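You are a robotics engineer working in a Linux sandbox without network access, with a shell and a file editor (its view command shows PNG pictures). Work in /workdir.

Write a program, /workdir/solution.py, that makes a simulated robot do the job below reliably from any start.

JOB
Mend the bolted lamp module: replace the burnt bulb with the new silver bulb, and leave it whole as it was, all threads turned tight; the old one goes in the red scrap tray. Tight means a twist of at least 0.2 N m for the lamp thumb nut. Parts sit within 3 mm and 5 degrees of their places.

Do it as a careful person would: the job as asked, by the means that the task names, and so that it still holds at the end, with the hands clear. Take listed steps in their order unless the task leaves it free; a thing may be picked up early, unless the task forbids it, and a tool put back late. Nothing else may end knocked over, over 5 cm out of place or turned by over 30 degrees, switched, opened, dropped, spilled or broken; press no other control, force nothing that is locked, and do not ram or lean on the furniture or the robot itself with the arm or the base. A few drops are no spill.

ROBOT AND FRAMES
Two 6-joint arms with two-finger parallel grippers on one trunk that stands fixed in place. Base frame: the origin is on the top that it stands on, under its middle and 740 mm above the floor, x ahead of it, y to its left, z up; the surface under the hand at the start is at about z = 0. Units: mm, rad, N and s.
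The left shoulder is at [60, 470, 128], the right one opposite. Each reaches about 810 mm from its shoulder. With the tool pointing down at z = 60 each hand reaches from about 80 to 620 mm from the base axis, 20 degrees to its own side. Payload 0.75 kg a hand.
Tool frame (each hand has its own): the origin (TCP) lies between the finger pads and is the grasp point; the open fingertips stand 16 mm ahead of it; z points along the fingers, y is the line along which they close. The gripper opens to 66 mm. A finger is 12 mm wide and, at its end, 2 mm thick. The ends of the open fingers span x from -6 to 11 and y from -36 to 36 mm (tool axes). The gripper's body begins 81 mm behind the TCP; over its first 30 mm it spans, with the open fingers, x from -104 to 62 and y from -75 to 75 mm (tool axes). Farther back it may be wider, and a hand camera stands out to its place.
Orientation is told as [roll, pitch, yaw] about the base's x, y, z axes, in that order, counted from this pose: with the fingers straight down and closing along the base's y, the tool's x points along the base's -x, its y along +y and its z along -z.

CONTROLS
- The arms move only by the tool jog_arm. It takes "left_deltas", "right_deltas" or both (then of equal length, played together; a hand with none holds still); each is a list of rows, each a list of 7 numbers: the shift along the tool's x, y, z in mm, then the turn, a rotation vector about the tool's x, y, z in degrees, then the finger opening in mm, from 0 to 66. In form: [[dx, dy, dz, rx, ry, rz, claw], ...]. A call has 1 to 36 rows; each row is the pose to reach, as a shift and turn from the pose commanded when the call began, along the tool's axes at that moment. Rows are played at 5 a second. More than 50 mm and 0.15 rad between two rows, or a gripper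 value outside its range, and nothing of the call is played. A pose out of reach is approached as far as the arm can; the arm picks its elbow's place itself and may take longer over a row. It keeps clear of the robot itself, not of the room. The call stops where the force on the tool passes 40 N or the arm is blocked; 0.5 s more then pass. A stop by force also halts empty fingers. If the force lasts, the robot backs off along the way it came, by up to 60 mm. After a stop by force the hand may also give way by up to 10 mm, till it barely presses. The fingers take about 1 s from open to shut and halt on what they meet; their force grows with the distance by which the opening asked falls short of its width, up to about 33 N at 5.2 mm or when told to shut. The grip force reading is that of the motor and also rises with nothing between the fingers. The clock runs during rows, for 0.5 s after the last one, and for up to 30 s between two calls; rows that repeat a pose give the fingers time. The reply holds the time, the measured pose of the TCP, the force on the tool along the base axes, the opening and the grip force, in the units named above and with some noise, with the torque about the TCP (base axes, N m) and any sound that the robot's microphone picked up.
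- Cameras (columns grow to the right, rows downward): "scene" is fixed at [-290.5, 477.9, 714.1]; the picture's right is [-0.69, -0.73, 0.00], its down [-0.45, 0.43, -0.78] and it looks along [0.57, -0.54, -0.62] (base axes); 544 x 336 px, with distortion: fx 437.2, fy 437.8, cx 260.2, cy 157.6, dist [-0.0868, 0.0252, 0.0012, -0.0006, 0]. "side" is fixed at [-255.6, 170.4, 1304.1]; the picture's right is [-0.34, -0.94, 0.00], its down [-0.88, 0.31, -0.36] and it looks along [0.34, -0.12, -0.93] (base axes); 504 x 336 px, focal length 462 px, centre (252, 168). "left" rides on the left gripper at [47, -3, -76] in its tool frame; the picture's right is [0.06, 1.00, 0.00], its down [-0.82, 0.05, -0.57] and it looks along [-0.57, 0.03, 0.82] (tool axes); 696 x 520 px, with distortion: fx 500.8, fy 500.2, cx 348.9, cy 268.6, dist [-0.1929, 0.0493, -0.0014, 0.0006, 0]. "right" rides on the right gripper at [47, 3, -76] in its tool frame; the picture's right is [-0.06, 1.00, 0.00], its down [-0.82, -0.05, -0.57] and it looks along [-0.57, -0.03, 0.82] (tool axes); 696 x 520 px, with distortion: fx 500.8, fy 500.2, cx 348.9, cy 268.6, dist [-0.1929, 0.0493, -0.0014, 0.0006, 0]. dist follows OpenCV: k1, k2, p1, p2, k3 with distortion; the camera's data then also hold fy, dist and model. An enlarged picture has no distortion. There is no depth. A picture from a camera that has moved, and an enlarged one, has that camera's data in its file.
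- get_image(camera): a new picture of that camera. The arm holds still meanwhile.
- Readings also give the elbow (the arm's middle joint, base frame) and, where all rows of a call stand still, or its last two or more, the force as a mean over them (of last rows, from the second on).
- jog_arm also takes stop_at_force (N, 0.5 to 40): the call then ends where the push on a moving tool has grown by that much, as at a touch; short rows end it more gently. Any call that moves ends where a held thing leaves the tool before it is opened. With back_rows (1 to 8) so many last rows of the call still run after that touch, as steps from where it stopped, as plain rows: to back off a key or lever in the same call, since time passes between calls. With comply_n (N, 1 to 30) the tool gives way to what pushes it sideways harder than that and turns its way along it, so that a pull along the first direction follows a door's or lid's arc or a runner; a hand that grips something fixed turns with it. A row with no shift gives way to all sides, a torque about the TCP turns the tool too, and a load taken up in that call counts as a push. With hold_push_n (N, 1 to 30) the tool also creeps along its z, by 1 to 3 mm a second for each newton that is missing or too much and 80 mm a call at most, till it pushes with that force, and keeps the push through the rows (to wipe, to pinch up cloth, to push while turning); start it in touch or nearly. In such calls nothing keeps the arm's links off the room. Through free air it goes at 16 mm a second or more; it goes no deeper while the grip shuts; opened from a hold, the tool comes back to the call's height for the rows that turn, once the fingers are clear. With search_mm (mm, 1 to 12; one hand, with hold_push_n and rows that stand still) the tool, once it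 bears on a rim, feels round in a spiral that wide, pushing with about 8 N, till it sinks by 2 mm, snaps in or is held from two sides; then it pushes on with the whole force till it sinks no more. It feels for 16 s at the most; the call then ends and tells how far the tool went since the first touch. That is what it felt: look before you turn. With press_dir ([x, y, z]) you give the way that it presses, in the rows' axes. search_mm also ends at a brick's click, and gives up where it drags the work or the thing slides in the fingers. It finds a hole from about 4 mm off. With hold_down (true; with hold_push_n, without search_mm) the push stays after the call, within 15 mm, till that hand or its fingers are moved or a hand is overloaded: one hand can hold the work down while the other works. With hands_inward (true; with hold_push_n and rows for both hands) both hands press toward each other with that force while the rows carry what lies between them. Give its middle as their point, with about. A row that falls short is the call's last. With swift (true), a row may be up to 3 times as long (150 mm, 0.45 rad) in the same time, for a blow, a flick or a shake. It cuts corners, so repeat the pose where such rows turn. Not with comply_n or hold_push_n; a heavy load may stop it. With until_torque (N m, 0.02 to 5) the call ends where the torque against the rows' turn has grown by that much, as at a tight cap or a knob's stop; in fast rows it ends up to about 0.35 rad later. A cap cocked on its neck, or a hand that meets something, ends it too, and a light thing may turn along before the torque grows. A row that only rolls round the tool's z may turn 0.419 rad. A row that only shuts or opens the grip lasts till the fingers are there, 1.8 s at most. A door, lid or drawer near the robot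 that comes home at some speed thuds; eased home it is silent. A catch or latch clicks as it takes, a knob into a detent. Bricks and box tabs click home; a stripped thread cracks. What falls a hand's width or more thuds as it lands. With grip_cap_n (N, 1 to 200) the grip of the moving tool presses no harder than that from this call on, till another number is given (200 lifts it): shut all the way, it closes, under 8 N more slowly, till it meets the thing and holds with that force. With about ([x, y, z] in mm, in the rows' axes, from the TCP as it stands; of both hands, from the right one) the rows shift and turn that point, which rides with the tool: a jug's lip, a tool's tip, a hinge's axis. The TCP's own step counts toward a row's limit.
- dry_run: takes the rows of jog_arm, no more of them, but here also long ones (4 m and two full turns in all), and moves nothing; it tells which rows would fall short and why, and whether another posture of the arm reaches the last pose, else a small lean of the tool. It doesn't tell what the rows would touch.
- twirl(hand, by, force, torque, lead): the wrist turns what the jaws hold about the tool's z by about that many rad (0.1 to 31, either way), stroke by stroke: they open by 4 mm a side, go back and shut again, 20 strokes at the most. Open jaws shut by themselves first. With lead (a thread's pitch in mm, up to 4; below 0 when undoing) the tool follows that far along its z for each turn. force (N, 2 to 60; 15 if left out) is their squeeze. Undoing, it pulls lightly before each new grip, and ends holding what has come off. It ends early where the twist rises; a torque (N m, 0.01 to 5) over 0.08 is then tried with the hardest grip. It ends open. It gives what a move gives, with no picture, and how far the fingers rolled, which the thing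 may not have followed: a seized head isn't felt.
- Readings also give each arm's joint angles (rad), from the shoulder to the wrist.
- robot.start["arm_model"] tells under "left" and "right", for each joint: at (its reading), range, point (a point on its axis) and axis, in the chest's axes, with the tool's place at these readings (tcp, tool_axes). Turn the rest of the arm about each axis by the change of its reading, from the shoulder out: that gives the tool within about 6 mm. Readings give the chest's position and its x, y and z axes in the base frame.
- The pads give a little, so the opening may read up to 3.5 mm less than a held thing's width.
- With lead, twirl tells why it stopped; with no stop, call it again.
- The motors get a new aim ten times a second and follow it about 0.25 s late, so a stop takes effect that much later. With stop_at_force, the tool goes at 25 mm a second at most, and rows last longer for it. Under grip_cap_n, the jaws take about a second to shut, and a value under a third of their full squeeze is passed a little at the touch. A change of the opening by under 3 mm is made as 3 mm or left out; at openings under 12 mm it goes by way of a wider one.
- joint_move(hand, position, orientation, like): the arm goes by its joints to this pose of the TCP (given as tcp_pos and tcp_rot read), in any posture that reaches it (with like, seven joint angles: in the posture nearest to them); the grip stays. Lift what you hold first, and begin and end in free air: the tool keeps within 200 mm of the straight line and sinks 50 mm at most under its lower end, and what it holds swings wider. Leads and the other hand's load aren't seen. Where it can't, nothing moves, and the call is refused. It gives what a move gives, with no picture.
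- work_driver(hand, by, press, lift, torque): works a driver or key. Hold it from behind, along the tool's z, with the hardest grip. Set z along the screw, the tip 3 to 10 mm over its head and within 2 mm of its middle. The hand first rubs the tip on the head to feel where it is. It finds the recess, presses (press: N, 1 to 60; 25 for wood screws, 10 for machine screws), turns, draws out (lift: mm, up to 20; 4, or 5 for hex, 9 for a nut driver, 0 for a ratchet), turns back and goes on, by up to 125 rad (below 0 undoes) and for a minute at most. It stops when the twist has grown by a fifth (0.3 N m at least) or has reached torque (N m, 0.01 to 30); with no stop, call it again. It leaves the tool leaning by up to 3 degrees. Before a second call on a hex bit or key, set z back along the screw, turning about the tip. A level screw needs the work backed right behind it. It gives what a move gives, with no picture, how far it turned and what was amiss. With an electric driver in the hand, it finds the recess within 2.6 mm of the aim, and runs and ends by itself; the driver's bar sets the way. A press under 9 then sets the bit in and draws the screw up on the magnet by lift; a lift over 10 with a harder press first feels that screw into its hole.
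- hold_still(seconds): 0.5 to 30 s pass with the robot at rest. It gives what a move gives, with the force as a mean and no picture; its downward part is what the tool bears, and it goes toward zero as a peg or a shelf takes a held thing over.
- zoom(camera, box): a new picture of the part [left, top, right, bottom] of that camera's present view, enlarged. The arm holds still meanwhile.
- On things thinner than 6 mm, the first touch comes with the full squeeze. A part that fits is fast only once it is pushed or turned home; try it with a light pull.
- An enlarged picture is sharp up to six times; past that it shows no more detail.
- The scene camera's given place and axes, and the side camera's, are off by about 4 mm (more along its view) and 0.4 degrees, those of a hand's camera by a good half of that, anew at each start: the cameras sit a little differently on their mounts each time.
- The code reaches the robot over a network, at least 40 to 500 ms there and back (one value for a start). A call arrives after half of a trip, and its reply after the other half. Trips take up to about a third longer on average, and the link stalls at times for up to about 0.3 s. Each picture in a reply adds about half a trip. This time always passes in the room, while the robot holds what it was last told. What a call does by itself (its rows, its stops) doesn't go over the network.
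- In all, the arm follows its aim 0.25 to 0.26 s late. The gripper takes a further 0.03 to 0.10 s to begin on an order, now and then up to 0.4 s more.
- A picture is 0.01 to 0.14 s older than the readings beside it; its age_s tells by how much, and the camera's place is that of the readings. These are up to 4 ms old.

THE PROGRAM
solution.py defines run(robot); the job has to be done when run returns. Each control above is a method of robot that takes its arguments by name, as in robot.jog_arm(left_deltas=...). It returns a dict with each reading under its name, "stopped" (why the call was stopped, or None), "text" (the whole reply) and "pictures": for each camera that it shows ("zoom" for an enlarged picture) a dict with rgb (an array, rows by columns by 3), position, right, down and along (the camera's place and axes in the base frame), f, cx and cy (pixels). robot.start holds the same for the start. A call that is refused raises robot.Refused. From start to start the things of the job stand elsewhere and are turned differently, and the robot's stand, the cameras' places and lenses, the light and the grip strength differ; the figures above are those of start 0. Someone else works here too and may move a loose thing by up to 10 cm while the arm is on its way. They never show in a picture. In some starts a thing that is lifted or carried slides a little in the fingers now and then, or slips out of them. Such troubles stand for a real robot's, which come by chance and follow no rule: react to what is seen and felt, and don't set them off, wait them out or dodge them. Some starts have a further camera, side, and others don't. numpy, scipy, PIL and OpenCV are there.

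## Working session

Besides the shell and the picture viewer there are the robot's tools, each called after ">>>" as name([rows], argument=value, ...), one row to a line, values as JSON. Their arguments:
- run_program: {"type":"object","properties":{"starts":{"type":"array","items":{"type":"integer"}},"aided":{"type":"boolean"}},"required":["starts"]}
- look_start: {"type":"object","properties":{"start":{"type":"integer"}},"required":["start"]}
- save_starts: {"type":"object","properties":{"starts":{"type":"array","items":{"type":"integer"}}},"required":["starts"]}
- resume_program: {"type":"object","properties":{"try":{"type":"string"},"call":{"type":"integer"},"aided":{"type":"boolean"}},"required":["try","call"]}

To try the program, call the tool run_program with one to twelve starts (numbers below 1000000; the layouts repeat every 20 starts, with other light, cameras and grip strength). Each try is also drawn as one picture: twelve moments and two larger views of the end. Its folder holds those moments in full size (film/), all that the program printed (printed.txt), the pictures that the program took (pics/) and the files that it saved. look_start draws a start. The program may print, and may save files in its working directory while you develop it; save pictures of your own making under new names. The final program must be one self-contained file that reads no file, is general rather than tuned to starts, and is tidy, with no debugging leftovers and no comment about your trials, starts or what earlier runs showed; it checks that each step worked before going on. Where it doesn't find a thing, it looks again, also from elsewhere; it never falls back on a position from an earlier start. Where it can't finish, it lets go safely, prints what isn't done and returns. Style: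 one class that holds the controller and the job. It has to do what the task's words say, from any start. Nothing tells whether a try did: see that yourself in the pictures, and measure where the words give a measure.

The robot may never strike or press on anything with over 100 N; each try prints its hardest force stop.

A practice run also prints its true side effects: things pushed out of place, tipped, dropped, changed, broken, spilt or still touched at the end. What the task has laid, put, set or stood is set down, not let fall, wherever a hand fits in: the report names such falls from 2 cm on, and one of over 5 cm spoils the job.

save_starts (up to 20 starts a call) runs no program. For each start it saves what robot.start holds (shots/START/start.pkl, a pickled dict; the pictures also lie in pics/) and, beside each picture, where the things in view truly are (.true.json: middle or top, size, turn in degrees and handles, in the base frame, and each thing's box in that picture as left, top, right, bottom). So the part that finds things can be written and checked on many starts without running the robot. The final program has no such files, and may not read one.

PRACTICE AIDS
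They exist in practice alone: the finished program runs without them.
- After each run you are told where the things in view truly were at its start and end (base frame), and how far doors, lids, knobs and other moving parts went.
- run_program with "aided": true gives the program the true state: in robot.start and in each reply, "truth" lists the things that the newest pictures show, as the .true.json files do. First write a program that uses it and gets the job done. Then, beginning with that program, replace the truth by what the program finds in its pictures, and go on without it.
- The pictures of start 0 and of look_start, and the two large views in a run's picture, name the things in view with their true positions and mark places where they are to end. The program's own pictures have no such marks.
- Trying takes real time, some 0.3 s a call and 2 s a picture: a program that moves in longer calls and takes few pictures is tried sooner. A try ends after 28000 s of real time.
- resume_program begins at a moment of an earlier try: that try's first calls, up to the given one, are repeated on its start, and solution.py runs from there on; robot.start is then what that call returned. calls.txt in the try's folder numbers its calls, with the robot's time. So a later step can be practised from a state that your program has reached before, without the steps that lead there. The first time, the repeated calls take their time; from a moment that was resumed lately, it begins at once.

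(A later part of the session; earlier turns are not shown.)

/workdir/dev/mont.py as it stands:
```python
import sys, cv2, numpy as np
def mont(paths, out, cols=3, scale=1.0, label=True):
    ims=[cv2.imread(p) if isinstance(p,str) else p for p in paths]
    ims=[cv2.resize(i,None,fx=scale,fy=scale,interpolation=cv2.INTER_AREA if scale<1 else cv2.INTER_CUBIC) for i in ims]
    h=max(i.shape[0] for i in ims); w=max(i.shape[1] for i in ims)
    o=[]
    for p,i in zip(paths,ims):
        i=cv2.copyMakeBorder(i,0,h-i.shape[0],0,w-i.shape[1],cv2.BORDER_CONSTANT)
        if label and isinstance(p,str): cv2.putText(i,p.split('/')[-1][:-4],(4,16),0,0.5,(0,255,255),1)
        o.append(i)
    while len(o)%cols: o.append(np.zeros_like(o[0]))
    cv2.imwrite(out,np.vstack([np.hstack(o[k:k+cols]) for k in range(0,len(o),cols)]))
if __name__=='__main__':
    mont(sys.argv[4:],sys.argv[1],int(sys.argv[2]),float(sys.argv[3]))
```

View /workdir/view/m.png

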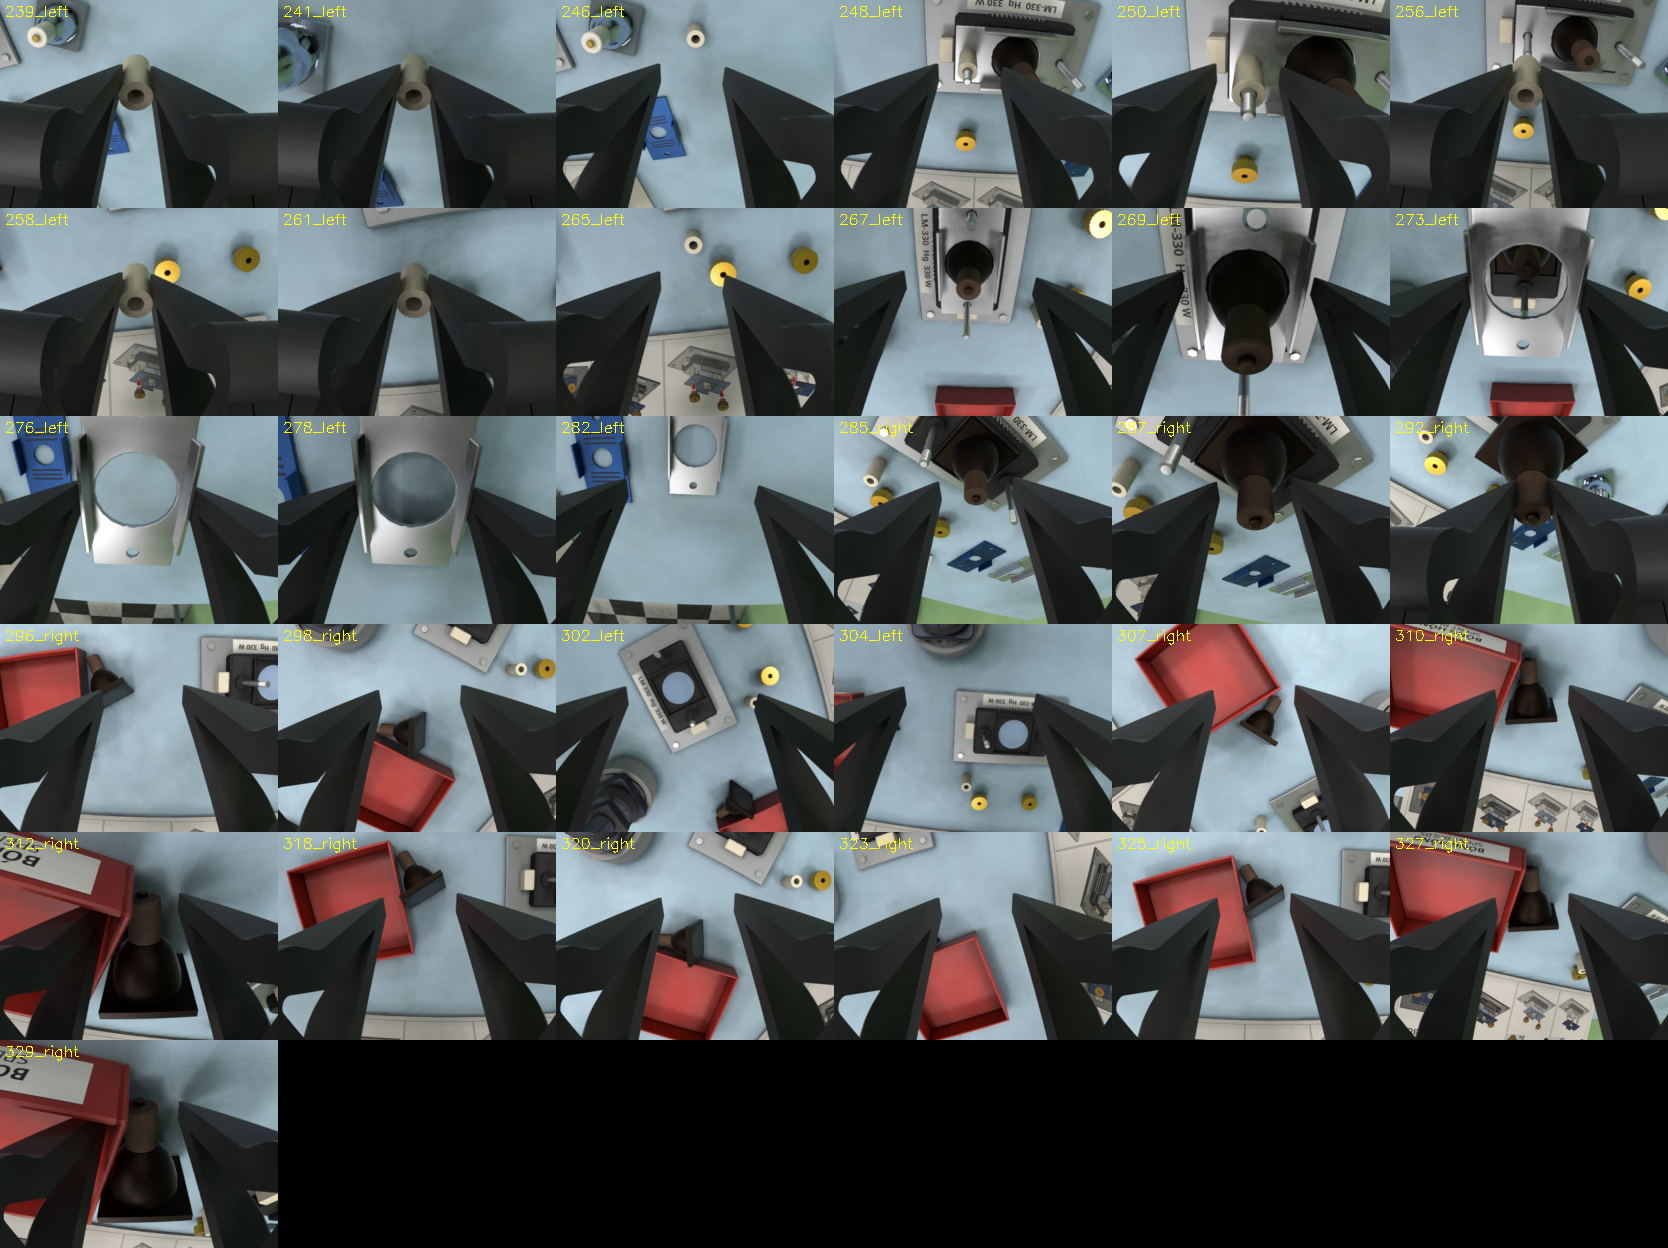

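```bash
cd /workdir && python3 dev/mont.py view/m.png 6 0.4 $(ls runs/043_start717/pics/*.png | awk -F/ '{split($NF,a,"_"); if (a[1]+0>=330 && a[1]+0<=420) print}'); grep -n -E 'def (fingers|hand_points|distance|hidden|hull|prism|box|body|join|solid)' -A14 dev/vis.py dev/models.py | cut -d- -f3- | head -150
```

```text
dev/vis.py:114:def join(*parts):
    return shape(np.vstack([p['edges'] for p in parts]), np.vstack([p['walls'] for p in parts]),
                 [s for p in parts for s in p['solids']])


def lines(corners, step=2.0, closed=True):
    corners = np.array(corners, float)
    ends = np.roll(corners, -1, axis=0)
    edges = []
    for a, b in list(zip(corners, ends))[:None if closed else -1]:
        length = np.linalg.norm(b - a)
        count = max(1, round(length / step))
        edges += [np.r_[a + (b - a) * (k + 0.5) / count, (b - a) / length] for k in range(count)]
    return shape(edges)


dev/vis.py:140:def hull(points):
    return shape(solids=[np.unique(ConvexHull(points).equations.round(5), axis=0)])


def slab(xs, ys, zs):
    return hull([(x, y, z) for x in xs for y in ys for z in zs])


def block(corners, step=2.0):
    """The convex body with these corners, and its edges."""
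    corners = np.array(corners, float)
    body = hull(corners)
    on = np.abs(corners @ body['solids'][0][:, :3].T + body['solids'][0][:, 3]) < 1e-3
    pairs = np.argwhere(np.triu(on.astype(int) @ on.T >= 2, 1))
    return join(body, *[lines(corners[pair], step, False) for pair in pairs])

dev/vis.py:157:def box(xs, ys, zs, step=2.0, bevel=0.0):
    corners = np.array([(x, y, z) for x in xs for y in ys for z in zs], float)
    inward = np.sign(corners.mean(0) - corners) * bevel
    return block(np.vstack([corners + inward * (1 - axis) for axis in np.eye(3)]) if bevel else corners, step)


def lathe(profile, at=(0, 0), step=1.5):
    """A convex turned body from (radius, z) pairs that rise in z."""
    walls = []
    for (r0, z0), (r1, z1) in zip(profile, profile[1:]):
        count = max(1, round(np.hypot(r1 - r0, z1 - z0) / step))
        walls += [(*at, z0 + (z1 - z0) * t, r0 + (r1 - r0) * t, (r1 - r0) / (z1 - z0))
                  for t in (np.arange(count) + 0.5) / count]
    angles = np.linspace(0, 2 * np.pi, 16, endpoint=False)
    corners = [(at[0] + r * np.cos(a), at[1] + r * np.sin(a), z) for r, z in profile for a in angles]

dev/vis.py:237:def hidden(points, bodies, margin=0.0):
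    """Which points (camera frame) lie behind the solids of the bodies: (shape, pose in the camera's frame)."""
    out = np.zeros(len(points), bool)
    for body, T in bodies:
        back = inv(T)
        eye, ends = back[:3, 3], carry(back, points)
        for planes in body['solids']:
            start = planes[:, :3] @ eye + planes[:, 3] - margin
            rise = (ends - eye) @ planes[:, :3].T
            t = -start / np.where(np.abs(rise) < 1e-9, 1e-9, rise)
            enter = np.where(rise < 0, t, 0).max(1)
            leave = np.where(rise > -1e-9, t, 1).min(1)
            out |= np.maximum(enter, 0) < np.minimum(leave, 1)
    return out


dev/vis.py:253:def distance(points, bodies):
    """About how far each point is from the nearest solid of the bodies."""
    return np.min([(carry(inv(T), points) @ planes[:, :3].T + planes[:, 3]).max(1)
                   for body, T in bodies for planes in body['solids']], axis=0)


def outline(picture, bodies, blockers=()):
    """Points and tangents (camera frame) of the bodies' edges that the camera sees."""
    points, tangents = [], []
    for body, T in bodies:
        edges = [body['edges']]
        x, y, z, radius, slope = body['walls'].T
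        eye = inv(T)[:3, 3]
        cosine = (radius + slope * (eye[2] - z)) / np.maximum(np.hypot(eye[0] - x, eye[1] - y), 1e-6)
        for side in (-1, 1):

dev/models.py:58:def fingers(gap):
    """Both fingers in the tool's frame: their outline near the tips, and their bulk."""
    parts = []
    for side in (-1, 1):
        def at(*points):
            return [(x, side * (y + gap / 2), z) for x, y, z in points]
        bump = [(16 + 11.5 * np.cos(a), y, -50 + 11.5 * np.sin(a))
                for a in np.arange(12) * np.pi / 6 for y in (5.5, 27)]
        parts += [lines(at((8.6, -0.07, 16), (-1.4, -0.14, 16)), 1.0, False),
                  lines(at((-1.4, -0.14, 16), (-23.4, 6.04, -44)), 2.5, False),
                  lines(at((8.6, 1.29, 16), (17.15, 22.08, -29)), 2.5, False),
                  hull(at((8.4, 0.1, 15.8), (-1.2, 0.1, 15.8), (8.4, 1.1, 15.8), (-1.2, 1.1, 15.8), (16.9, 4.9, -29),
                          (16.9, 21.8, -29), (-29, 8, -60), (-29, 36, -60), (20, 8, -60), (20, 34, -60))),
                  hull(at(*bump, (20, 5.5, -75), (20, 45, -75), (0, 45, -60)))]
    return join(*parts)

dev/models.py:76:def hand_points(gap):
    """Points on the outside of the fingers, the camera, the gripper's body and the wrist, in the tool's frame."""
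    finger = [(x, gap / 2 + 1.5 + 0.46 * up, 16 - up)
              for up in range(0, 67, 6) for x in (-1.5 - 0.37 * up, 8.5 + 0.25 * up)]
    body = [(55, 10, -75), (62, 10, -85), (-60, 22, -100), (-104, 22, -102), (-115, 22, -125),
            *[(x, y, -100) for x in (-25, 25) for y in (40, 75)],
            *[(x, 32, z) for x in (-32, 32) for z in (-190, -240)]]
    return np.array([(x, side * y, z) for side in (-1, 1) for x, y, z in finger + body])
```

View /workdir/view/m.png

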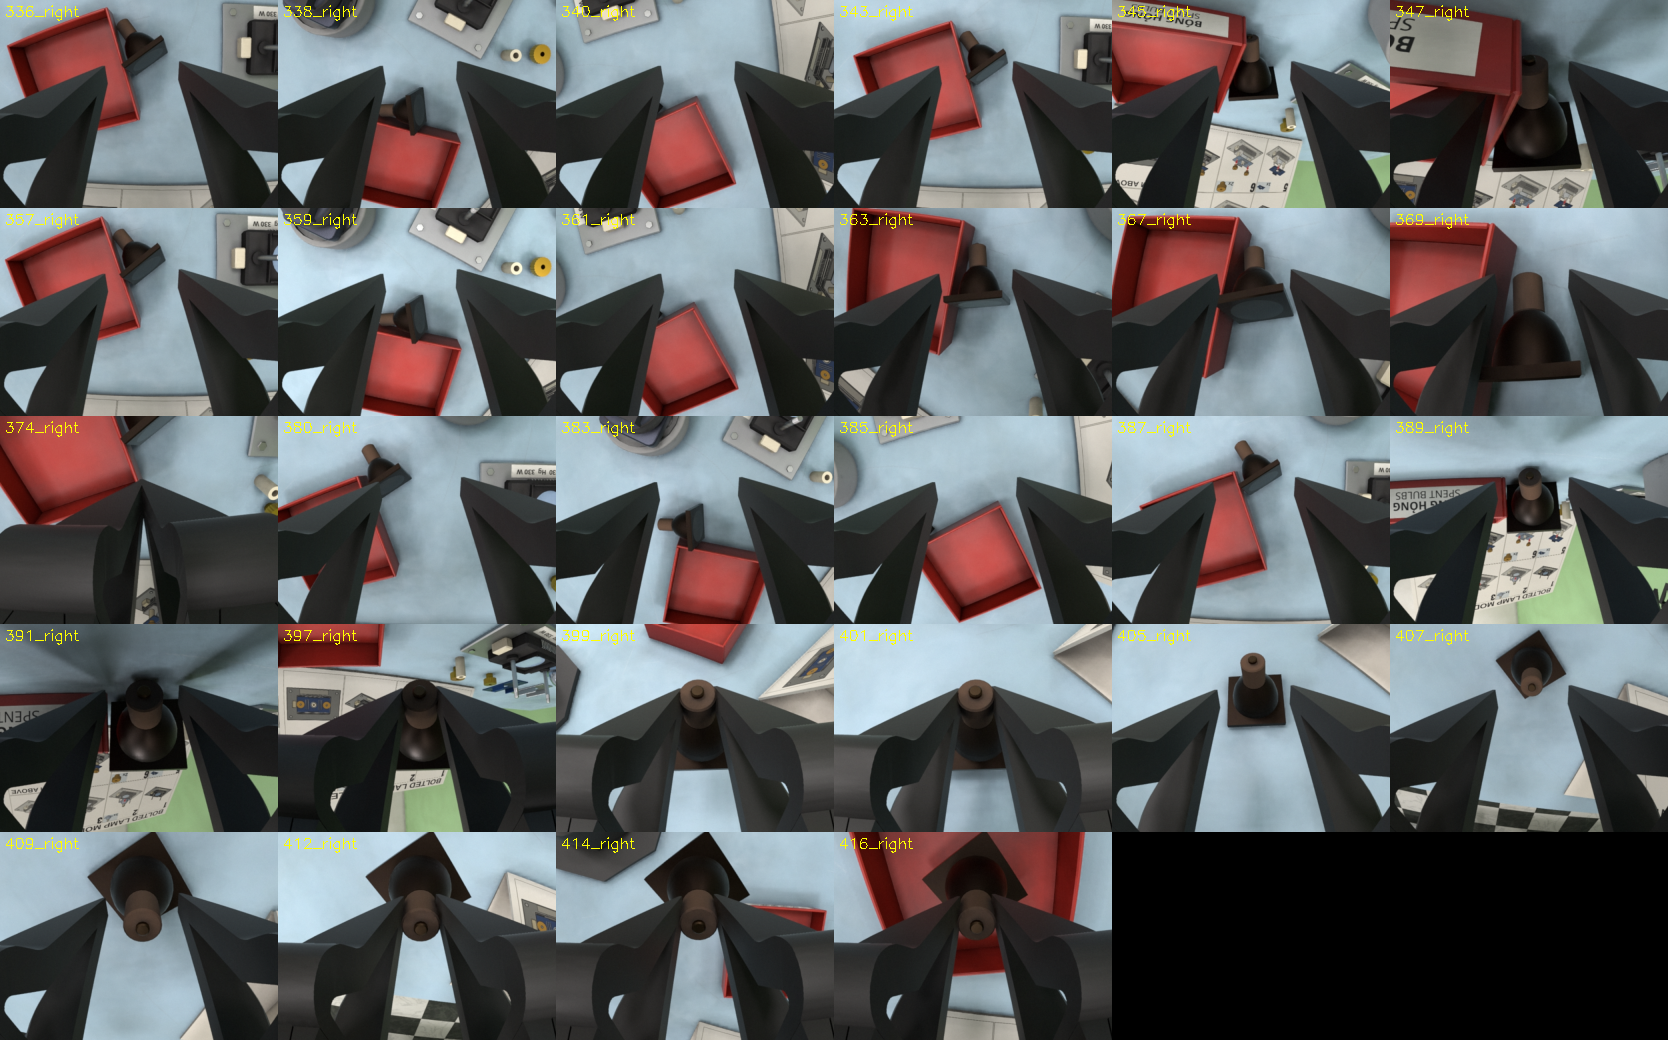

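```bash
cd /workdir && cat dev/ed.py; cat dev/t32.py; cat dev/t34.py; python3 dev/t32.py 042_start706 337 372; sed -n 50,58p dev/models.py; cat dev/t31.py
```

```text
class Ed:
    def __init__(s,f): s.f=f; s.c=open(f).read()
    def rep(s,a,b,n=1):
        assert s.c.count(a)>=1,('missing',a)
        if n: assert s.c.count(a)==n,(a,s.c.count(a))
        s.c=s.c.replace(a,b)
    def between(s,a,b,new):
        i=s.c.index(a); j=s.c.index(b,i); s.c=s.c[:i]+new+s.c[j:]
    def save(s): open(s.f,'w').write(s.c)
import pickle,sys,numpy as np
np.set_printoptions(precision=2,suppress=True,linewidth=200)
J=pickle.load(open(f'/workdir/runs/{sys.argv[1]}/jl.pkl','rb'))
for e in J:
    if int(sys.argv[2])<=e['call']<=int(sys.argv[3]): print(e['call'],e['k'].get('speed'),'want',e['want']-e['q0'],'got',e['got']-e['q0'],'miss',e['got']-e['want'])
import pickle,sys,glob,numpy as np
np.set_printoptions(precision=2,suppress=True,linewidth=220,sign=' ')
P=[]
for f in sorted(glob.glob('/workdir/runs/042_*/jl.pkl')+glob.glob('/workdir/runs/03[1-9]_*/jl.pkl')):
    J=pickle.load(open(f,'rb'))
    for a,b in zip(J,J[1:]):
        if a['side']==b['side'] and a['k']=={'speed':50}==b['k'] and b['call']==a['call']+1:
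            P.append([a['want']-a['q0'],a['got']-a['want'],b['want']-b['q0'],b['got']-b['want']])
P=np.array(P); print(len(P))
for j in range(6):
    w,m,w2,m2=P[:,:,j].T
    def rep(name,sel):
        if sel.sum()<8: return f'{name} -'
        s=np.sign(m[sel]); return f'{name} n={sel.sum():4d} miss {np.abs(m[sel]).mean():.2f} next {(m2[sel]*s).mean():+.2f}'
    g=w+m
    print(j,rep('slid',(abs(w)<0.02)&(abs(g)>0.15)),'|',rep('slid big',(abs(w)<0.02)&(abs(g)>0.3)),'|',rep('stuck',(abs(w)>0.12)&(abs(g)<0.1)),'|',rep('moved',(abs(w)>0.03)&(abs(g)>0.1)&(abs(m)>0.1)),'| still',(abs(w)<0.02).sum())
338 None want [ 11.8  -10.62  15.47   0.15  -4.93  43.1 ] got [ 11.71 -10.46  15.48   0.23  -5.1   42.88] miss [-0.1   0.16  0.01  0.08 -0.18 -0.22]
340 40 want [ 0.06  0.7   2.03  0.01 -2.67  0.16] got [ 0.22  0.57  1.93 -0.05 -2.56  0.3 ] miss [ 0.16 -0.13 -0.1  -0.06  0.1   0.15]
341 40 want [-0.16  0.31  0.53  0.05 -0.71 -0.14] got [-0.4   0.18  0.57  0.18 -0.68 -0.55] miss [-0.24 -0.13  0.04  0.13  0.03 -0.4 ]
343 50 want [ 0.    0.16  0.    0.32 -0.    0.  ] got [-0.19  0.01  0.09  0.42 -0.13 -0.41] miss [-0.19 -0.14  0.09  0.11 -0.13 -0.41]
344 50 want [ 0.    0.09  0.    0.31 -0.    0.2 ] got [-0.    0.03  0.04  0.16  0.11  0.26] miss [-0.   -0.06  0.04 -0.15  0.12  0.06]
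345 50 want [ 0.   -0.    0.    0.15 -0.19  0.  ] got [-0.08 -0.   -0.01  0.17 -0.08 -0.12] miss [-0.08 -0.   -0.01  0.02  0.11 -0.12]
346 50 want [ 0.   -0.    0.   -0.   -0.   -0.04] got [-0.06  0.    0.01  0.03 -0.02 -0.09] miss [-0.06  0.    0.01  0.03 -0.02 -0.05]
347 50 want [ 0.   -0.    0.    0.24 -0.    0.  ] got [-0.01 -0.03  0.06 -0.   -0.03 -0.01] miss [-0.01 -0.03  0.06 -0.24 -0.03 -0.01]
348 50 want [ 0.   -0.    0.    0.26 -0.    0.  ] got [-0.11  0.   -0.02  0.28  0.13 -0.12] miss [-0.11  0.   -0.02  0.01  0.14 -0.12]
349 50 want [ 0.   -0.    0.    0.23 -0.25  0.  ] got [-0.08  0.   -0.06  0.12 -0.23 -0.17] miss [-0.08  0.   -0.06 -0.11  0.02 -0.17]
350 50 want [ 0.81  0.01  0.   -1.48  0.01  1.2 ] got [ 0.69 -0.07  0.13 -1.51 -0.1   1.09] miss [-0.12 -0.08  0.13 -0.03 -0.11 -0.11]
351 12 want [ 0.09  0.54  0.57  0.1  -0.9   0.05] got [ 0.12  0.37  0.64  0.25 -0.97  0.12] miss [ 0.03 -0.17  0.07  0.15 -0.08  0.07]
352 40 want [-0.03  0.43  0.44 -0.15 -0.7  -0.07] got [-0.05  0.4   0.56 -0.16 -0.7  -0.02] miss [-0.02 -0.03  0.11 -0.01 -0.    0.05]
354 50 want [ 0.   -0.    0.    0.   -0.   -0.03] got [-0.12 -0.01  0.02  0.11 -0.08 -0.19] miss [-0.12 -0.01  0.02  0.11 -0.08 -0.16]
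355 50 want [ 0.  -0.   0.   0.2 -0.   0. ] got [ 0.   -0.03  0.04  0.   -0.02  0.  ] miss [ 0.   -0.03  0.04 -0.19 -0.01  0.  ]
356 50 want [ 0.   -0.    0.    0.18 -0.    0.  ] got [-0.02 -0.04  0.05  0.05 -0.02 -0.02] miss [-0.02 -0.04  0.05 -0.14 -0.02 -0.02]
357 50 want [ 0.   -0.    0.    0.19 -0.2   0.  ] got [ 0.09 -0.   -0.05  0.07  0.   -0.02] miss [ 0.09 -0.   -0.05 -0.12  0.21 -0.02]
358 50 want [ 0.   -0.    0.   -0.   -0.    0.07] got [-0.   -0.02  0.    0.01 -0.07 -0.  ] miss [-0.   -0.02  0.    0.01 -0.07 -0.08]
359 12 want [ 0.06  0.62  0.5  -0.21 -0.91  0.19] got [ 0.04  0.41  0.75 -0.11 -1.23  0.08] miss [-0.02 -0.21  0.25  0.1  -0.32 -0.12]
360 25 want [ 0.02  2.51  2.92 -0.1  -5.17  0.09] got [ 0.01  2.22  3.08 -0.1  -5.13  0.03] miss [-0.01 -0.3   0.16 -0.    0.03 -0.06]
363 70 want [ 0.01 -3.73 -6.03  0.    9.75 -0.  ] got [ 0.1  -3.83 -5.58  0.1   9.52  0.23] miss [ 0.09 -0.1   0.45  0.1  -0.23  0.23]
365 None want [17.18 -4.87  6.66 -0.02 -1.76  0.67] got [17.26 -5.17  6.59  0.15 -1.63  1.  ] miss [ 0.09 -0.3  -0.07  0.17  0.13  0.32]
367 70 want [ -1.95   8.85   6.76  -0.19 -15.29  -2.18] got [ -2.19   8.89   6.53  -0.24 -15.07  -2.36] miss [-0.24  0.03 -0.23 -0.04  0.22 -0.18]
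369 50 want [-0.   -0.    0.    0.48  0.26 -0.19] got [ 0.02  0.03 -0.08  0.31  0.08 -0.19] miss [ 0.02  0.04 -0.08 -0.17 -0.18  0.01]
370 50 want [-0.    0.09  0.    0.    0.26 -0.  ] got [-0.    0.14 -0.03 -0.02  0.32  0.  ] miss [ 0.    0.05 -0.03 -0.03  0.06  0.  ]
372 45 want [-0.01 -7.48 -9.53 -0.02 16.98  0.03] got [-0.05 -7.14 -9.82 -0.12 17.21  0.41] miss [-0.05  0.34 -0.28 -0.1   0.23  0.38]
ARM_BASE = lathe([(120, 0), (120, 165)])
# The gripper's rail and its two cameras in the tool's frame, with the space that they sweep as the hand comes in.
HAND = join(slab((-35, 35), (-75, 75), (-240, -78)), slab((28, 64), (-13, 13), (-240, -68)),
            slab((-115, -35), (-25, 25), (-240, -90)))
END_FOR_END = pose((0, 0, 32), rot('x', 180))      # leaves a sleeve the same


@lru_cache(None)
def fingers(gap):
# parking plans for all recorded layouts, from the state after the survey
from off import *
import glob,re,time
import off; off.print=lambda *a,**k:None
np.set_printoptions(precision=0,suppress=True)
import builtins
done={}
for d in sorted(glob.glob('/workdir/runs/03[1-9]_start*')+glob.glob('/workdir/runs/02[5-9]_start*'),reverse=True):
    lay=int(d.split('start')[1])%20
    cks=sorted(glob.glob(d+'/ck_*.pkl'),key=lambda s:int(re.search(r'ck_(\d+)',s).group(1)))
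    if not cks or lay in done or int(re.search(r'ck_(\d+)',cks[0]).group(1))>60: continue
    done[lay]=cks[0]
for lay in sorted(done):
    m=revive(open(done[lay],'rb').read()); s=f'{lay:2d} {m.module[:2,3]} '; t=time.process_time()
    for part in m.cover[::-1]:
        n=[int(m.cramp(a,part)) for a in m.arms] if part.period else 0
        arm,hold=m.plan(part); arm.held,arm.hold=part,hold
        for a in m.arms: a.resting=a is not arm
        place=m.free_place(arm); arm.held=None; part.pose=place
        s+=f'{arm.side[0]}{place[:2,3]}'+(f'{n}' if part.period else '')+' '
    builtins.print(s,round(time.process_time()-t,1),flush=True)
m=revive(open('/workdir/runs/039_start625/ck_375.pkl','rb').read()); a=m.arms[0]
P=m.free_place(a); builtins.print(unnudge(P),lean_of(P),stance(P@inv(a.hold)))
a.held=None; m.clamp.pose=P; r=m.plan(m.clamp); builtins.print(r and (r[0].side,180-lean_of(r[1])))
m=revive(open('/workdir/runs/039_start625/ck_365.pkl','rb').read()); r=m.plan(m.clamp); builtins.print(r and (r[0].side,180-lean_of(r[1])))
```

```bash
cd /workdir && python3 dev/t32.py 042_start706 373 410 | cut -c1-150; echo; python3 dev/t32.py 042_start707 339 375 | cut -c1-150; cat dev/off.py; cat dev/rs.sh; cat dev/sm.py | head -20
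```

```text
374 None want [-10.78  19.13 -30.76   0.16  11.38   5.61] got [-10.92  19.49 -31.83   0.07  12.11   5.66] miss [-0.13  0.36 -1.07 -0.09  0.73  0.05]
376 40 want [ 0.13 -0.04  3.61  0.1  -3.63 -0.12] got [ 0.19  0.04  3.29  0.22 -3.25 -0.12] miss [ 0.06  0.08 -0.31  0.13  0.38 -0.  ]
377 40 want [-0.06  0.02  0.83 -0.13 -0.99 -0.  ] got [-0.07 -0.03  0.81 -0.23 -1.15 -0.06] miss [-0.01 -0.05 -0.03 -0.1  -0.16 -0.06]
379 50 want [ 0.    0.14  0.    0.   -0.    0.  ] got [ 0.04  0.24 -0.   -0.08 -0.31  0.02] miss [ 0.04  0.1  -0.01 -0.08 -0.31  0.02]
380 50 want [ 0.   -0.11  0.    0.    0.48  0.  ] got [ 0.02 -0.03  0.   -0.09  0.39  0.01] miss [ 0.02  0.08  0.   -0.09 -0.1   0.01]
381 50 want [-0.   -0.    0.01  0.   -0.    0.1 ] got [-0.03 -0.05  0.37  0.   -0.43  0.24] miss [-0.03 -0.05  0.37  0.   -0.42  0.14]
382 50 want [-0.   -0.23  0.    0.21 -0.   -0.19] got [-0.02 -0.03  0.06  0.29 -0.25 -0.51] miss [-0.02  0.2   0.06  0.08 -0.25 -0.32]
383 50 want [-0.   -0.25  0.    0.    0.27  0.29] got [ 0.07 -0.55  0.71 -0.08 -0.2   0.55] miss [ 0.07 -0.31  0.7  -0.08 -0.47  0.27]
384 50 want [-0.   -0.1   0.01  0.   -0.34 -0.19] got [-0.01 -0.04  0.54 -0.13 -0.89 -0.29] miss [-0.01  0.07  0.53 -0.13 -0.55 -0.1 ]
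385 50 want [-0.   -0.38 -0.    0.    0.   -0.  ] got [ 0.01 -0.1   0.03 -0.1   0.14  0.01] miss [ 0.01  0.28  0.04 -0.1   0.14  0.01]
386 50 want [-0.   -0.29 -0.    0.   -0.24 -0.  ] got [-0.08 -0.08  0.1  -0.13 -0.17 -0.03] miss [-0.07  0.21  0.1  -0.13  0.07 -0.03]
387 12 want [ 0.    0.95 -0.84  0.44  0.72  0.03] got [ 0.04  0.92 -0.47  0.32  0.54  0.19] miss [ 0.04 -0.03  0.37 -0.12 -0.18  0.16]
388 40 want [-0.04  0.18  0.24  0.12 -0.59 -0.16] got [-0.09  0.18  0.56  0.12 -0.7  -0.18] miss [-0.04  0.    0.32 -0.01 -0.12 -0.02]
390 50 want [-0.   -0.1   0.    0.   -0.23 -0.  ] got [-0.   -0.01  0.37  0.   -0.51  0.02] miss [-0.    0.09  0.37  0.   -0.28  0.02]
391 50 want [-0.   -0.33 -0.    0.   -0.    0.  ] got [ 0.05 -0.27  0.34 -0.19 -0.29 -0.02] miss [ 0.05  0.06  0.34 -0.19 -0.29 -0.02]
392 50 want [-0.   -0.23  0.    0.19 -0.25 -0.  ] got [ 0.   -0.04  0.17  0.03 -0.25 -0.  ] miss [ 0.    0.19  0.17 -0.16  0.01 -0.  ]
393 50 want [-0.   -0.29  0.    0.   -0.21 -0.  ] got [ 0.01 -0.22  0.37 -0.05 -0.4   0.01] miss [ 0.01  0.08  0.37 -0.05 -0.19  0.01]
394 50 want [-0.   -0.29  0.    0.16 -0.24  0.  ] got [ 0.   -0.25  0.43 -0.   -0.46  0.  ] miss [ 0.    0.03  0.43 -0.17 -0.22  0.  ]
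395 50 want [-0.   -0.28 -0.    0.16 -0.29 -0.  ] got [ 0.01 -0.1   0.11  0.01 -0.1   0.  ] miss [ 0.01  0.18  0.11 -0.15  0.18  0.  ]
396 50 want [-0.   -0.24 -0.    0.   -0.31 -0.  ] got [-0.01 -0.04  0.05 -0.   -0.07 -0.  ] miss [-0.01  0.2   0.05 -0.    0.25 -0.  ]
397 50 want [-0.   -0.23 -0.    0.16 -0.31 -0.  ] got [-0.01 -0.06  0.07  0.03 -0.07 -0.01] miss [-0.01  0.17  0.07 -0.13  0.24 -0.01]
398 12 want [-0.03  1.22 -1.22  0.24  1.   -0.02] got [-0.14  0.66 -1.01  0.27  1.11 -0.09] miss [-0.11 -0.56  0.21  0.04  0.1  -0.07]
399 40 want [ 0.11  0.29 -1.11 -0.04  1.06  0.08] got [ 0.12  0.43 -0.79 -0.23  0.87  0.25] miss [ 0.01  0.13  0.32 -0.19 -0.2   0.17]
401 50 want [-0.   -0.26  0.    0.   -0.2  -0.  ] got [-0.03 -0.18  0.39  0.02 -0.42 -0.07] miss [-0.03  0.09  0.39  0.02 -0.22 -0.07]
402 50 want [-0.   -0.31  0.    0.2  -0.23 -0.  ] got [-0.01 -0.23  0.36  0.1  -0.39 -0.01] miss [-0.01  0.08  0.36 -0.1  -0.16 -0.01]
403 50 want [-0.   -0.29 -0.    0.   -0.26 -0.  ] got [ 0.   -0.14  0.25 -0.01 -0.28  0.  ] miss [ 0.    0.15  0.25 -0.01 -0.03  0.  ]
404 50 want [-0.   -0.29 -0.    0.   -0.26 -0.  ] got [ 0.   -0.21  0.12  0.01 -0.06  0.  ] miss [0.   0.08 0.12 0.01 0.2  0.  ]
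405 50 want [-0.   -0.15  0.    0.   -0.34 -0.  ] got [ 0.   -0.06  0.04  0.02 -0.07  0.  ] miss [0.   0.09 0.04 0.02 0.27 0.  ]
406 50 want [-0.   -0.12  0.    0.   -0.32 -0.  ] got [-0.05 -0.17  0.28  0.   -0.32  0.  ] miss [-0.05 -0.06  0.28 -0.    0.    0.01]
407 50 want [-0.   -0.1   0.    0.2  -0.33 -0.22] got [-0.14 -0.27  0.1   0.23 -0.12 -0.49] miss [-0.14 -0.16  0.09  0.03  0.21 -0.26]
408 50 want [-0.    0.11  0.    0.33 -0.32 -0.  ] got [-0.09  0.29  0.16  0.33 -0.19 -0.08] miss [-0.09  0.18  0.16 -0.    0.13 -0.08]
409 12 want [ 0.3   1.1  -1.12 -0.52  0.89  0.45] got [ 0.33  0.61 -1.04 -0.76  1.14  0.49] miss [ 0.03 -0.49  0.09 -0.24  0.25  0.04]
410 40 want [-0.11  0.29 -1.1   0.24  0.96 -0.1 ] got [-0.18  0.04 -0.39  0.39  0.48 -0.23] miss [-0.07 -0.25  0.71  0.15 -0.49 -0.13]

340 None want [ 14.08   8.54 -13.83  -0.12   5.21  26.76] got [ 13.75   9.2  -15.12  -0.13   6.07  26.51] miss [-0.33  0.66 -1.29 -0.01  0.85 -0.25]
342 40 want [ 0.39  0.01  3.47 -0.03 -3.62  0.32] got [ 0.59  0.35  3.29  0.02 -3.8   0.57] miss [ 0.2   0.34 -0.18  0.05 -0.18  0.25]
343 40 want [-0.2  -0.2   0.64 -0.05 -0.42 -0.25] got [-0.26 -0.49  1.11 -0.03 -0.9  -0.34] miss [-0.06 -0.29  0.47  0.01 -0.47 -0.08]
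345 50 want [ 0.   -0.    0.   -0.   -0.    0.07] got [-0.01 -0.04  0.04  0.03  0.    0.28] miss [-0.01 -0.04  0.03  0.03  0.    0.21]
346 50 want [-0.   -0.    0.    0.   -0.   -0.22] got [-0.02 -0.03  0.19 -0.02 -0.18 -0.47] miss [-0.02 -0.03  0.19 -0.03 -0.18 -0.25]
347 50 want [ 0.   -0.    0.   -0.   -0.24  0.24] got [-0.01 -0.03  0.02 -0.02 -0.11  0.17] miss [-0.01 -0.02  0.01 -0.02  0.12 -0.07]
348 50 want [ 0.   -0.    0.    0.16 -0.   -0.  ] got [-0.01 -0.07  0.51  0.39 -0.37 -0.05] miss [-0.01 -0.07  0.51  0.23 -0.37 -0.05]
349 50 want [ 0.   -0.22  0.   -0.2  -0.42 -0.  ] got [ 0.   -0.64  0.32 -0.32 -0.8  -0.01] miss [ 0.   -0.42  0.32 -0.12 -0.38 -0.01]
350 50 want [-0.    0.22  0.    0.   -0.   -0.  ] got [-0.02  0.12  0.43  0.01 -0.13 -0.14] miss [-0.02 -0.1   0.43  0.   -0.13 -0.13]
351 50 want [ 0.   -0.16  0.   -0.   -0.45  0.22] got [-0.02 -0.48  0.27  0.   -0.7   0.25] miss [-0.02 -0.31  0.27  0.   -0.25  0.04]
352 50 want [ 0.    0.14  0.    0.19 -0.   -0.  ] got [-0.   -0.03  0.43  0.33  0.2   0.01] miss [-0.   -0.18  0.43  0.14  0.2   0.01]
353 12 want [ 0.12  1.76 -1.75 -0.41  1.32  0.06] got [ 0.16  1.27 -1.47 -0.53  1.31  0.31] miss [ 0.05 -0.49  0.28 -0.13 -0.01  0.25]
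354 40 want [-0.05  0.18 -1.15  0.13  1.19 -0.25] got [-0.08  0.27 -0.79  0.25  1.39 -0.15] miss [-0.04  0.09  0.36  0.12  0.21  0.1 ]
356 50 want [ 0.   -0.25  0.   -0.   -0.59  0.  ] got [-0.01 -0.06 -0.03 -0.02 -0.27  0.  ] miss [-0.01  0.2  -0.03 -0.02  0.32  0.  ]
357 50 want [-0.   -0.18  0.    0.   -0.29 -0.18] got [-0.01  0.    0.13 -0.   -0.5  -0.4 ] miss [-0.01  0.18  0.12 -0.01 -0.22 -0.22]
358 50 want [ 0.   -0.25 -0.   -0.   -0.    0.22] got [ 0.   -0.2   0.08 -0.06  0.16  0.52] miss [ 0.    0.06  0.08 -0.06  0.16  0.31]
359 50 want [-0.   -0.11  0.    0.   -0.2  -0.29] got [ 0.05  0.02 -0.01 -0.02 -0.28 -0.2 ] miss [ 0.05  0.14 -0.01 -0.03 -0.08  0.1 ]
360 12 want [-0.03  0.42  0.38  0.05 -0.47 -0.08] got [-0.02  0.55  0.43  0.1  -0.36  0.07] miss [0.02 0.13 0.06 0.05 0.11 0.15]
361 40 want [-0.02  0.09  0.49 -0.05 -0.87 -0.16] got [-0.    0.23  0.78 -0.09 -1.06 -0.52] miss [ 0.01  0.14  0.3  -0.04 -0.19 -0.37]
363 50 want [ 0.   -0.27 -0.   -0.   -0.2   0.4 ] got [-0.   -0.19  0.36 -0.   -0.5   0.4 ] miss [-0.    0.08  0.36 -0.   -0.3  -0.  ]
364 50 want [ 0.   -0.32 -0.   -0.   -0.   -0.  ] got [-0.   -0.29  0.41  0.02 -0.43 -0.  ] miss [-0.    0.04  0.41  0.02 -0.43 -0.  ]
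365 50 want [ 0.   -0.25  0.   -0.   -0.25 -0.  ] got [-0.   -0.32  0.36 -0.04 -0.44  0.  ] miss [-0.   -0.06  0.36 -0.04 -0.19  0.01]
366 50 want [ 0.   -0.15  0.   -0.   -0.28 -0.  ] got [-0.   -0.3   0.07  0.01 -0.05  0.  ] miss [-0.   -0.15  0.07  0.01  0.23  0.  ]
367 50 want [ 0.    0.1   0.   -0.   -0.32 -0.  ] got [ 0.    0.22  0.08 -0.08 -0.15  0.01] miss [ 0.    0.11  0.08 -0.08  0.18  0.01]
368 50 want [ 0.   -0.16  0.   -0.   -0.29 -0.  ] got [ 0.01 -0.55  0.44  0.01 -0.4   0.01] miss [ 0.01 -0.38  0.44  0.01 -0.11  0.01]
369 50 want [ 0.    0.12  0.   -0.   -0.46 -0.  ] got [-0.08  0.42  0.04  0.   -0.25 -0.16] miss [-0.08  0.3   0.04  0.    0.21 -0.16]
370 50 want [ 0.   -0.33  0.    0.27 -0.26 -0.  ] got [-0.1  -0.39  0.25  0.24 -0.39 -0.25] miss [-0.1  -0.06  0.25 -0.03 -0.14 -0.25]
371 12 want [ 0.15  1.6  -1.52 -0.1   1.65  0.36] got [ 0.07  0.94 -1.23 -0.14  1.62  0.11] miss [-0.09 -0.66  0.29 -0.04 -0.02 -0.25]
372 40 want [ 0.09  0.31 -1.1   0.04  1.18  0.25] got [ 0.02  0.6  -1.    0.05  1.21  0.12] miss [-0.07  0.29  0.1   0.01  0.03 -0.13]
374 50 want [ 0.   -0.31 -0.   -0.   -0.   -0.  ] got [-0.01 -0.33  0.17  0.02 -0.16 -0.12] miss [-0.01 -0.02  0.17  0.02 -0.16 -0.12]
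375 50 want [ 0.   -0.    0.   -0.   -0.24  0.24] got [ 0.02 -0.01  0.03  0.09 -0.05  0.11] miss [ 0.02 -0.01  0.03  0.09  0.19 -0.12]
# offline access to a run's log with the present code
import sys,os,pickle; sys.path.insert(0,'/workdir/dev')
src=''.join(l for f in('vis','models','ctl','devlib') for l in open(f'/workdir/dev/{f}.py') if not l.startswith(('from vis','from models','from ctl')))
exec(compile(src,'sol','exec'),globals())
_OUT.append(sys.stdout)
from mont import mont
def logof(run):
    f=open(f'/workdir/runs/{run}/log.pkl','rb'); L=[]
    try:
        while 1: L.append(pickle.load(f))
    except (EOFError,pickle.UnpicklingError): pass
    return L[0] if isinstance(L[0],list) else L
def entry(e):
    m=revive(e['state']); p=dict(e['pic']); p['rgb']=cv2.imdecode(e['jpg'],1); m.truth=e['truth']
    for a in m.arms:
        if not hasattr(a,'table_colour'): a.table_colour=np.ones(3)
    a=[a for a in m.arms if a.side==e['side']][0]
    return m,a,m.label(a,p)
def overlay(p,bodies,blockers=(),s=1,im=None,col=(0,0,255)):
    if im is None: im=cv2.resize(p['rgb'][:,:,::-1],None,fx=s,fy=s,interpolation=cv2.INTER_CUBIC)
    if bodies:
      for u,v in project(p,outline(p,bodies,blockers)[0]): cv2.circle(im,(int(round(((u+.5)*s-.5)*8)),int(round(((v+.5)*s-.5)*8))),6,col,-1,cv2.LINE_AA,3)
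    return im
def belief(m,arm,p,s=1):
    b=in_the_way(p,m.scenery()); return overlay(p,b[1:],b[:1],s)
#!/bin/bash
# short story of the recoveries of a run
grep -E "CHAOS|left the tool|RECOVER|SETBACK|  *reach |set_down|stopped: |checkpoint (put|scrap|install|screw|make)|DONE|Error" /workdir/runs/$1/out.txt | grep -v "torque grew" | sed 's/  */ /g; s/\[ /[/g; s/== checkpoint //; s/!! //; s/is not where it should be/MISSING/; s/\.[0-9]*//g' | awk '/CHAOS|left the tool|SETBACK/{f=1} /^(put_aside|scrap|install|screw|make)/{if(f&&!s){f=0}; s=0; if(f)print; next} /SETBACK/{s=1} f' | cut -c1-${W:-130}
# anomalies in the dev logs of runs
import sys,re,glob,numpy as np
for pat in sys.argv[1:]:
  for d in sorted(glob.glob(f'/workdir/runs/{pat}*')):
    L=open(d+'/out.txt').read().split('\n'); print('#####',d.split('/')[-1]); step=''; tw=[]; out=[]
    def vec(l,k=0):
        v=re.findall(r'\[([-\d. e+]+)\]',l); v=[x for x in v if ' ' in x.strip()]
        return np.array(v[k].split(),float) if len(v)>k else np.zeros(6)
    ins=0
    for l in L:
        show=False
        if l.startswith('=='):
            if tw and 'make_tight' in step: out.append('   tw '+' '.join(tw[-7:]))
            tw=[]
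            if 'insert' not in l: step=l[14:]
            show='RECOVER' in l
        elif l.startswith('  twist'): tw.append(l.split()[1])
        elif ' hold ' in l:
            v=vec(l); sc=float(l.split()[2].split('/')[0]); show=np.abs(v[:3]).max()>2 or np.abs(v[3:]).max()>2 or sc<0.45
        elif ' locate ' in l:
```

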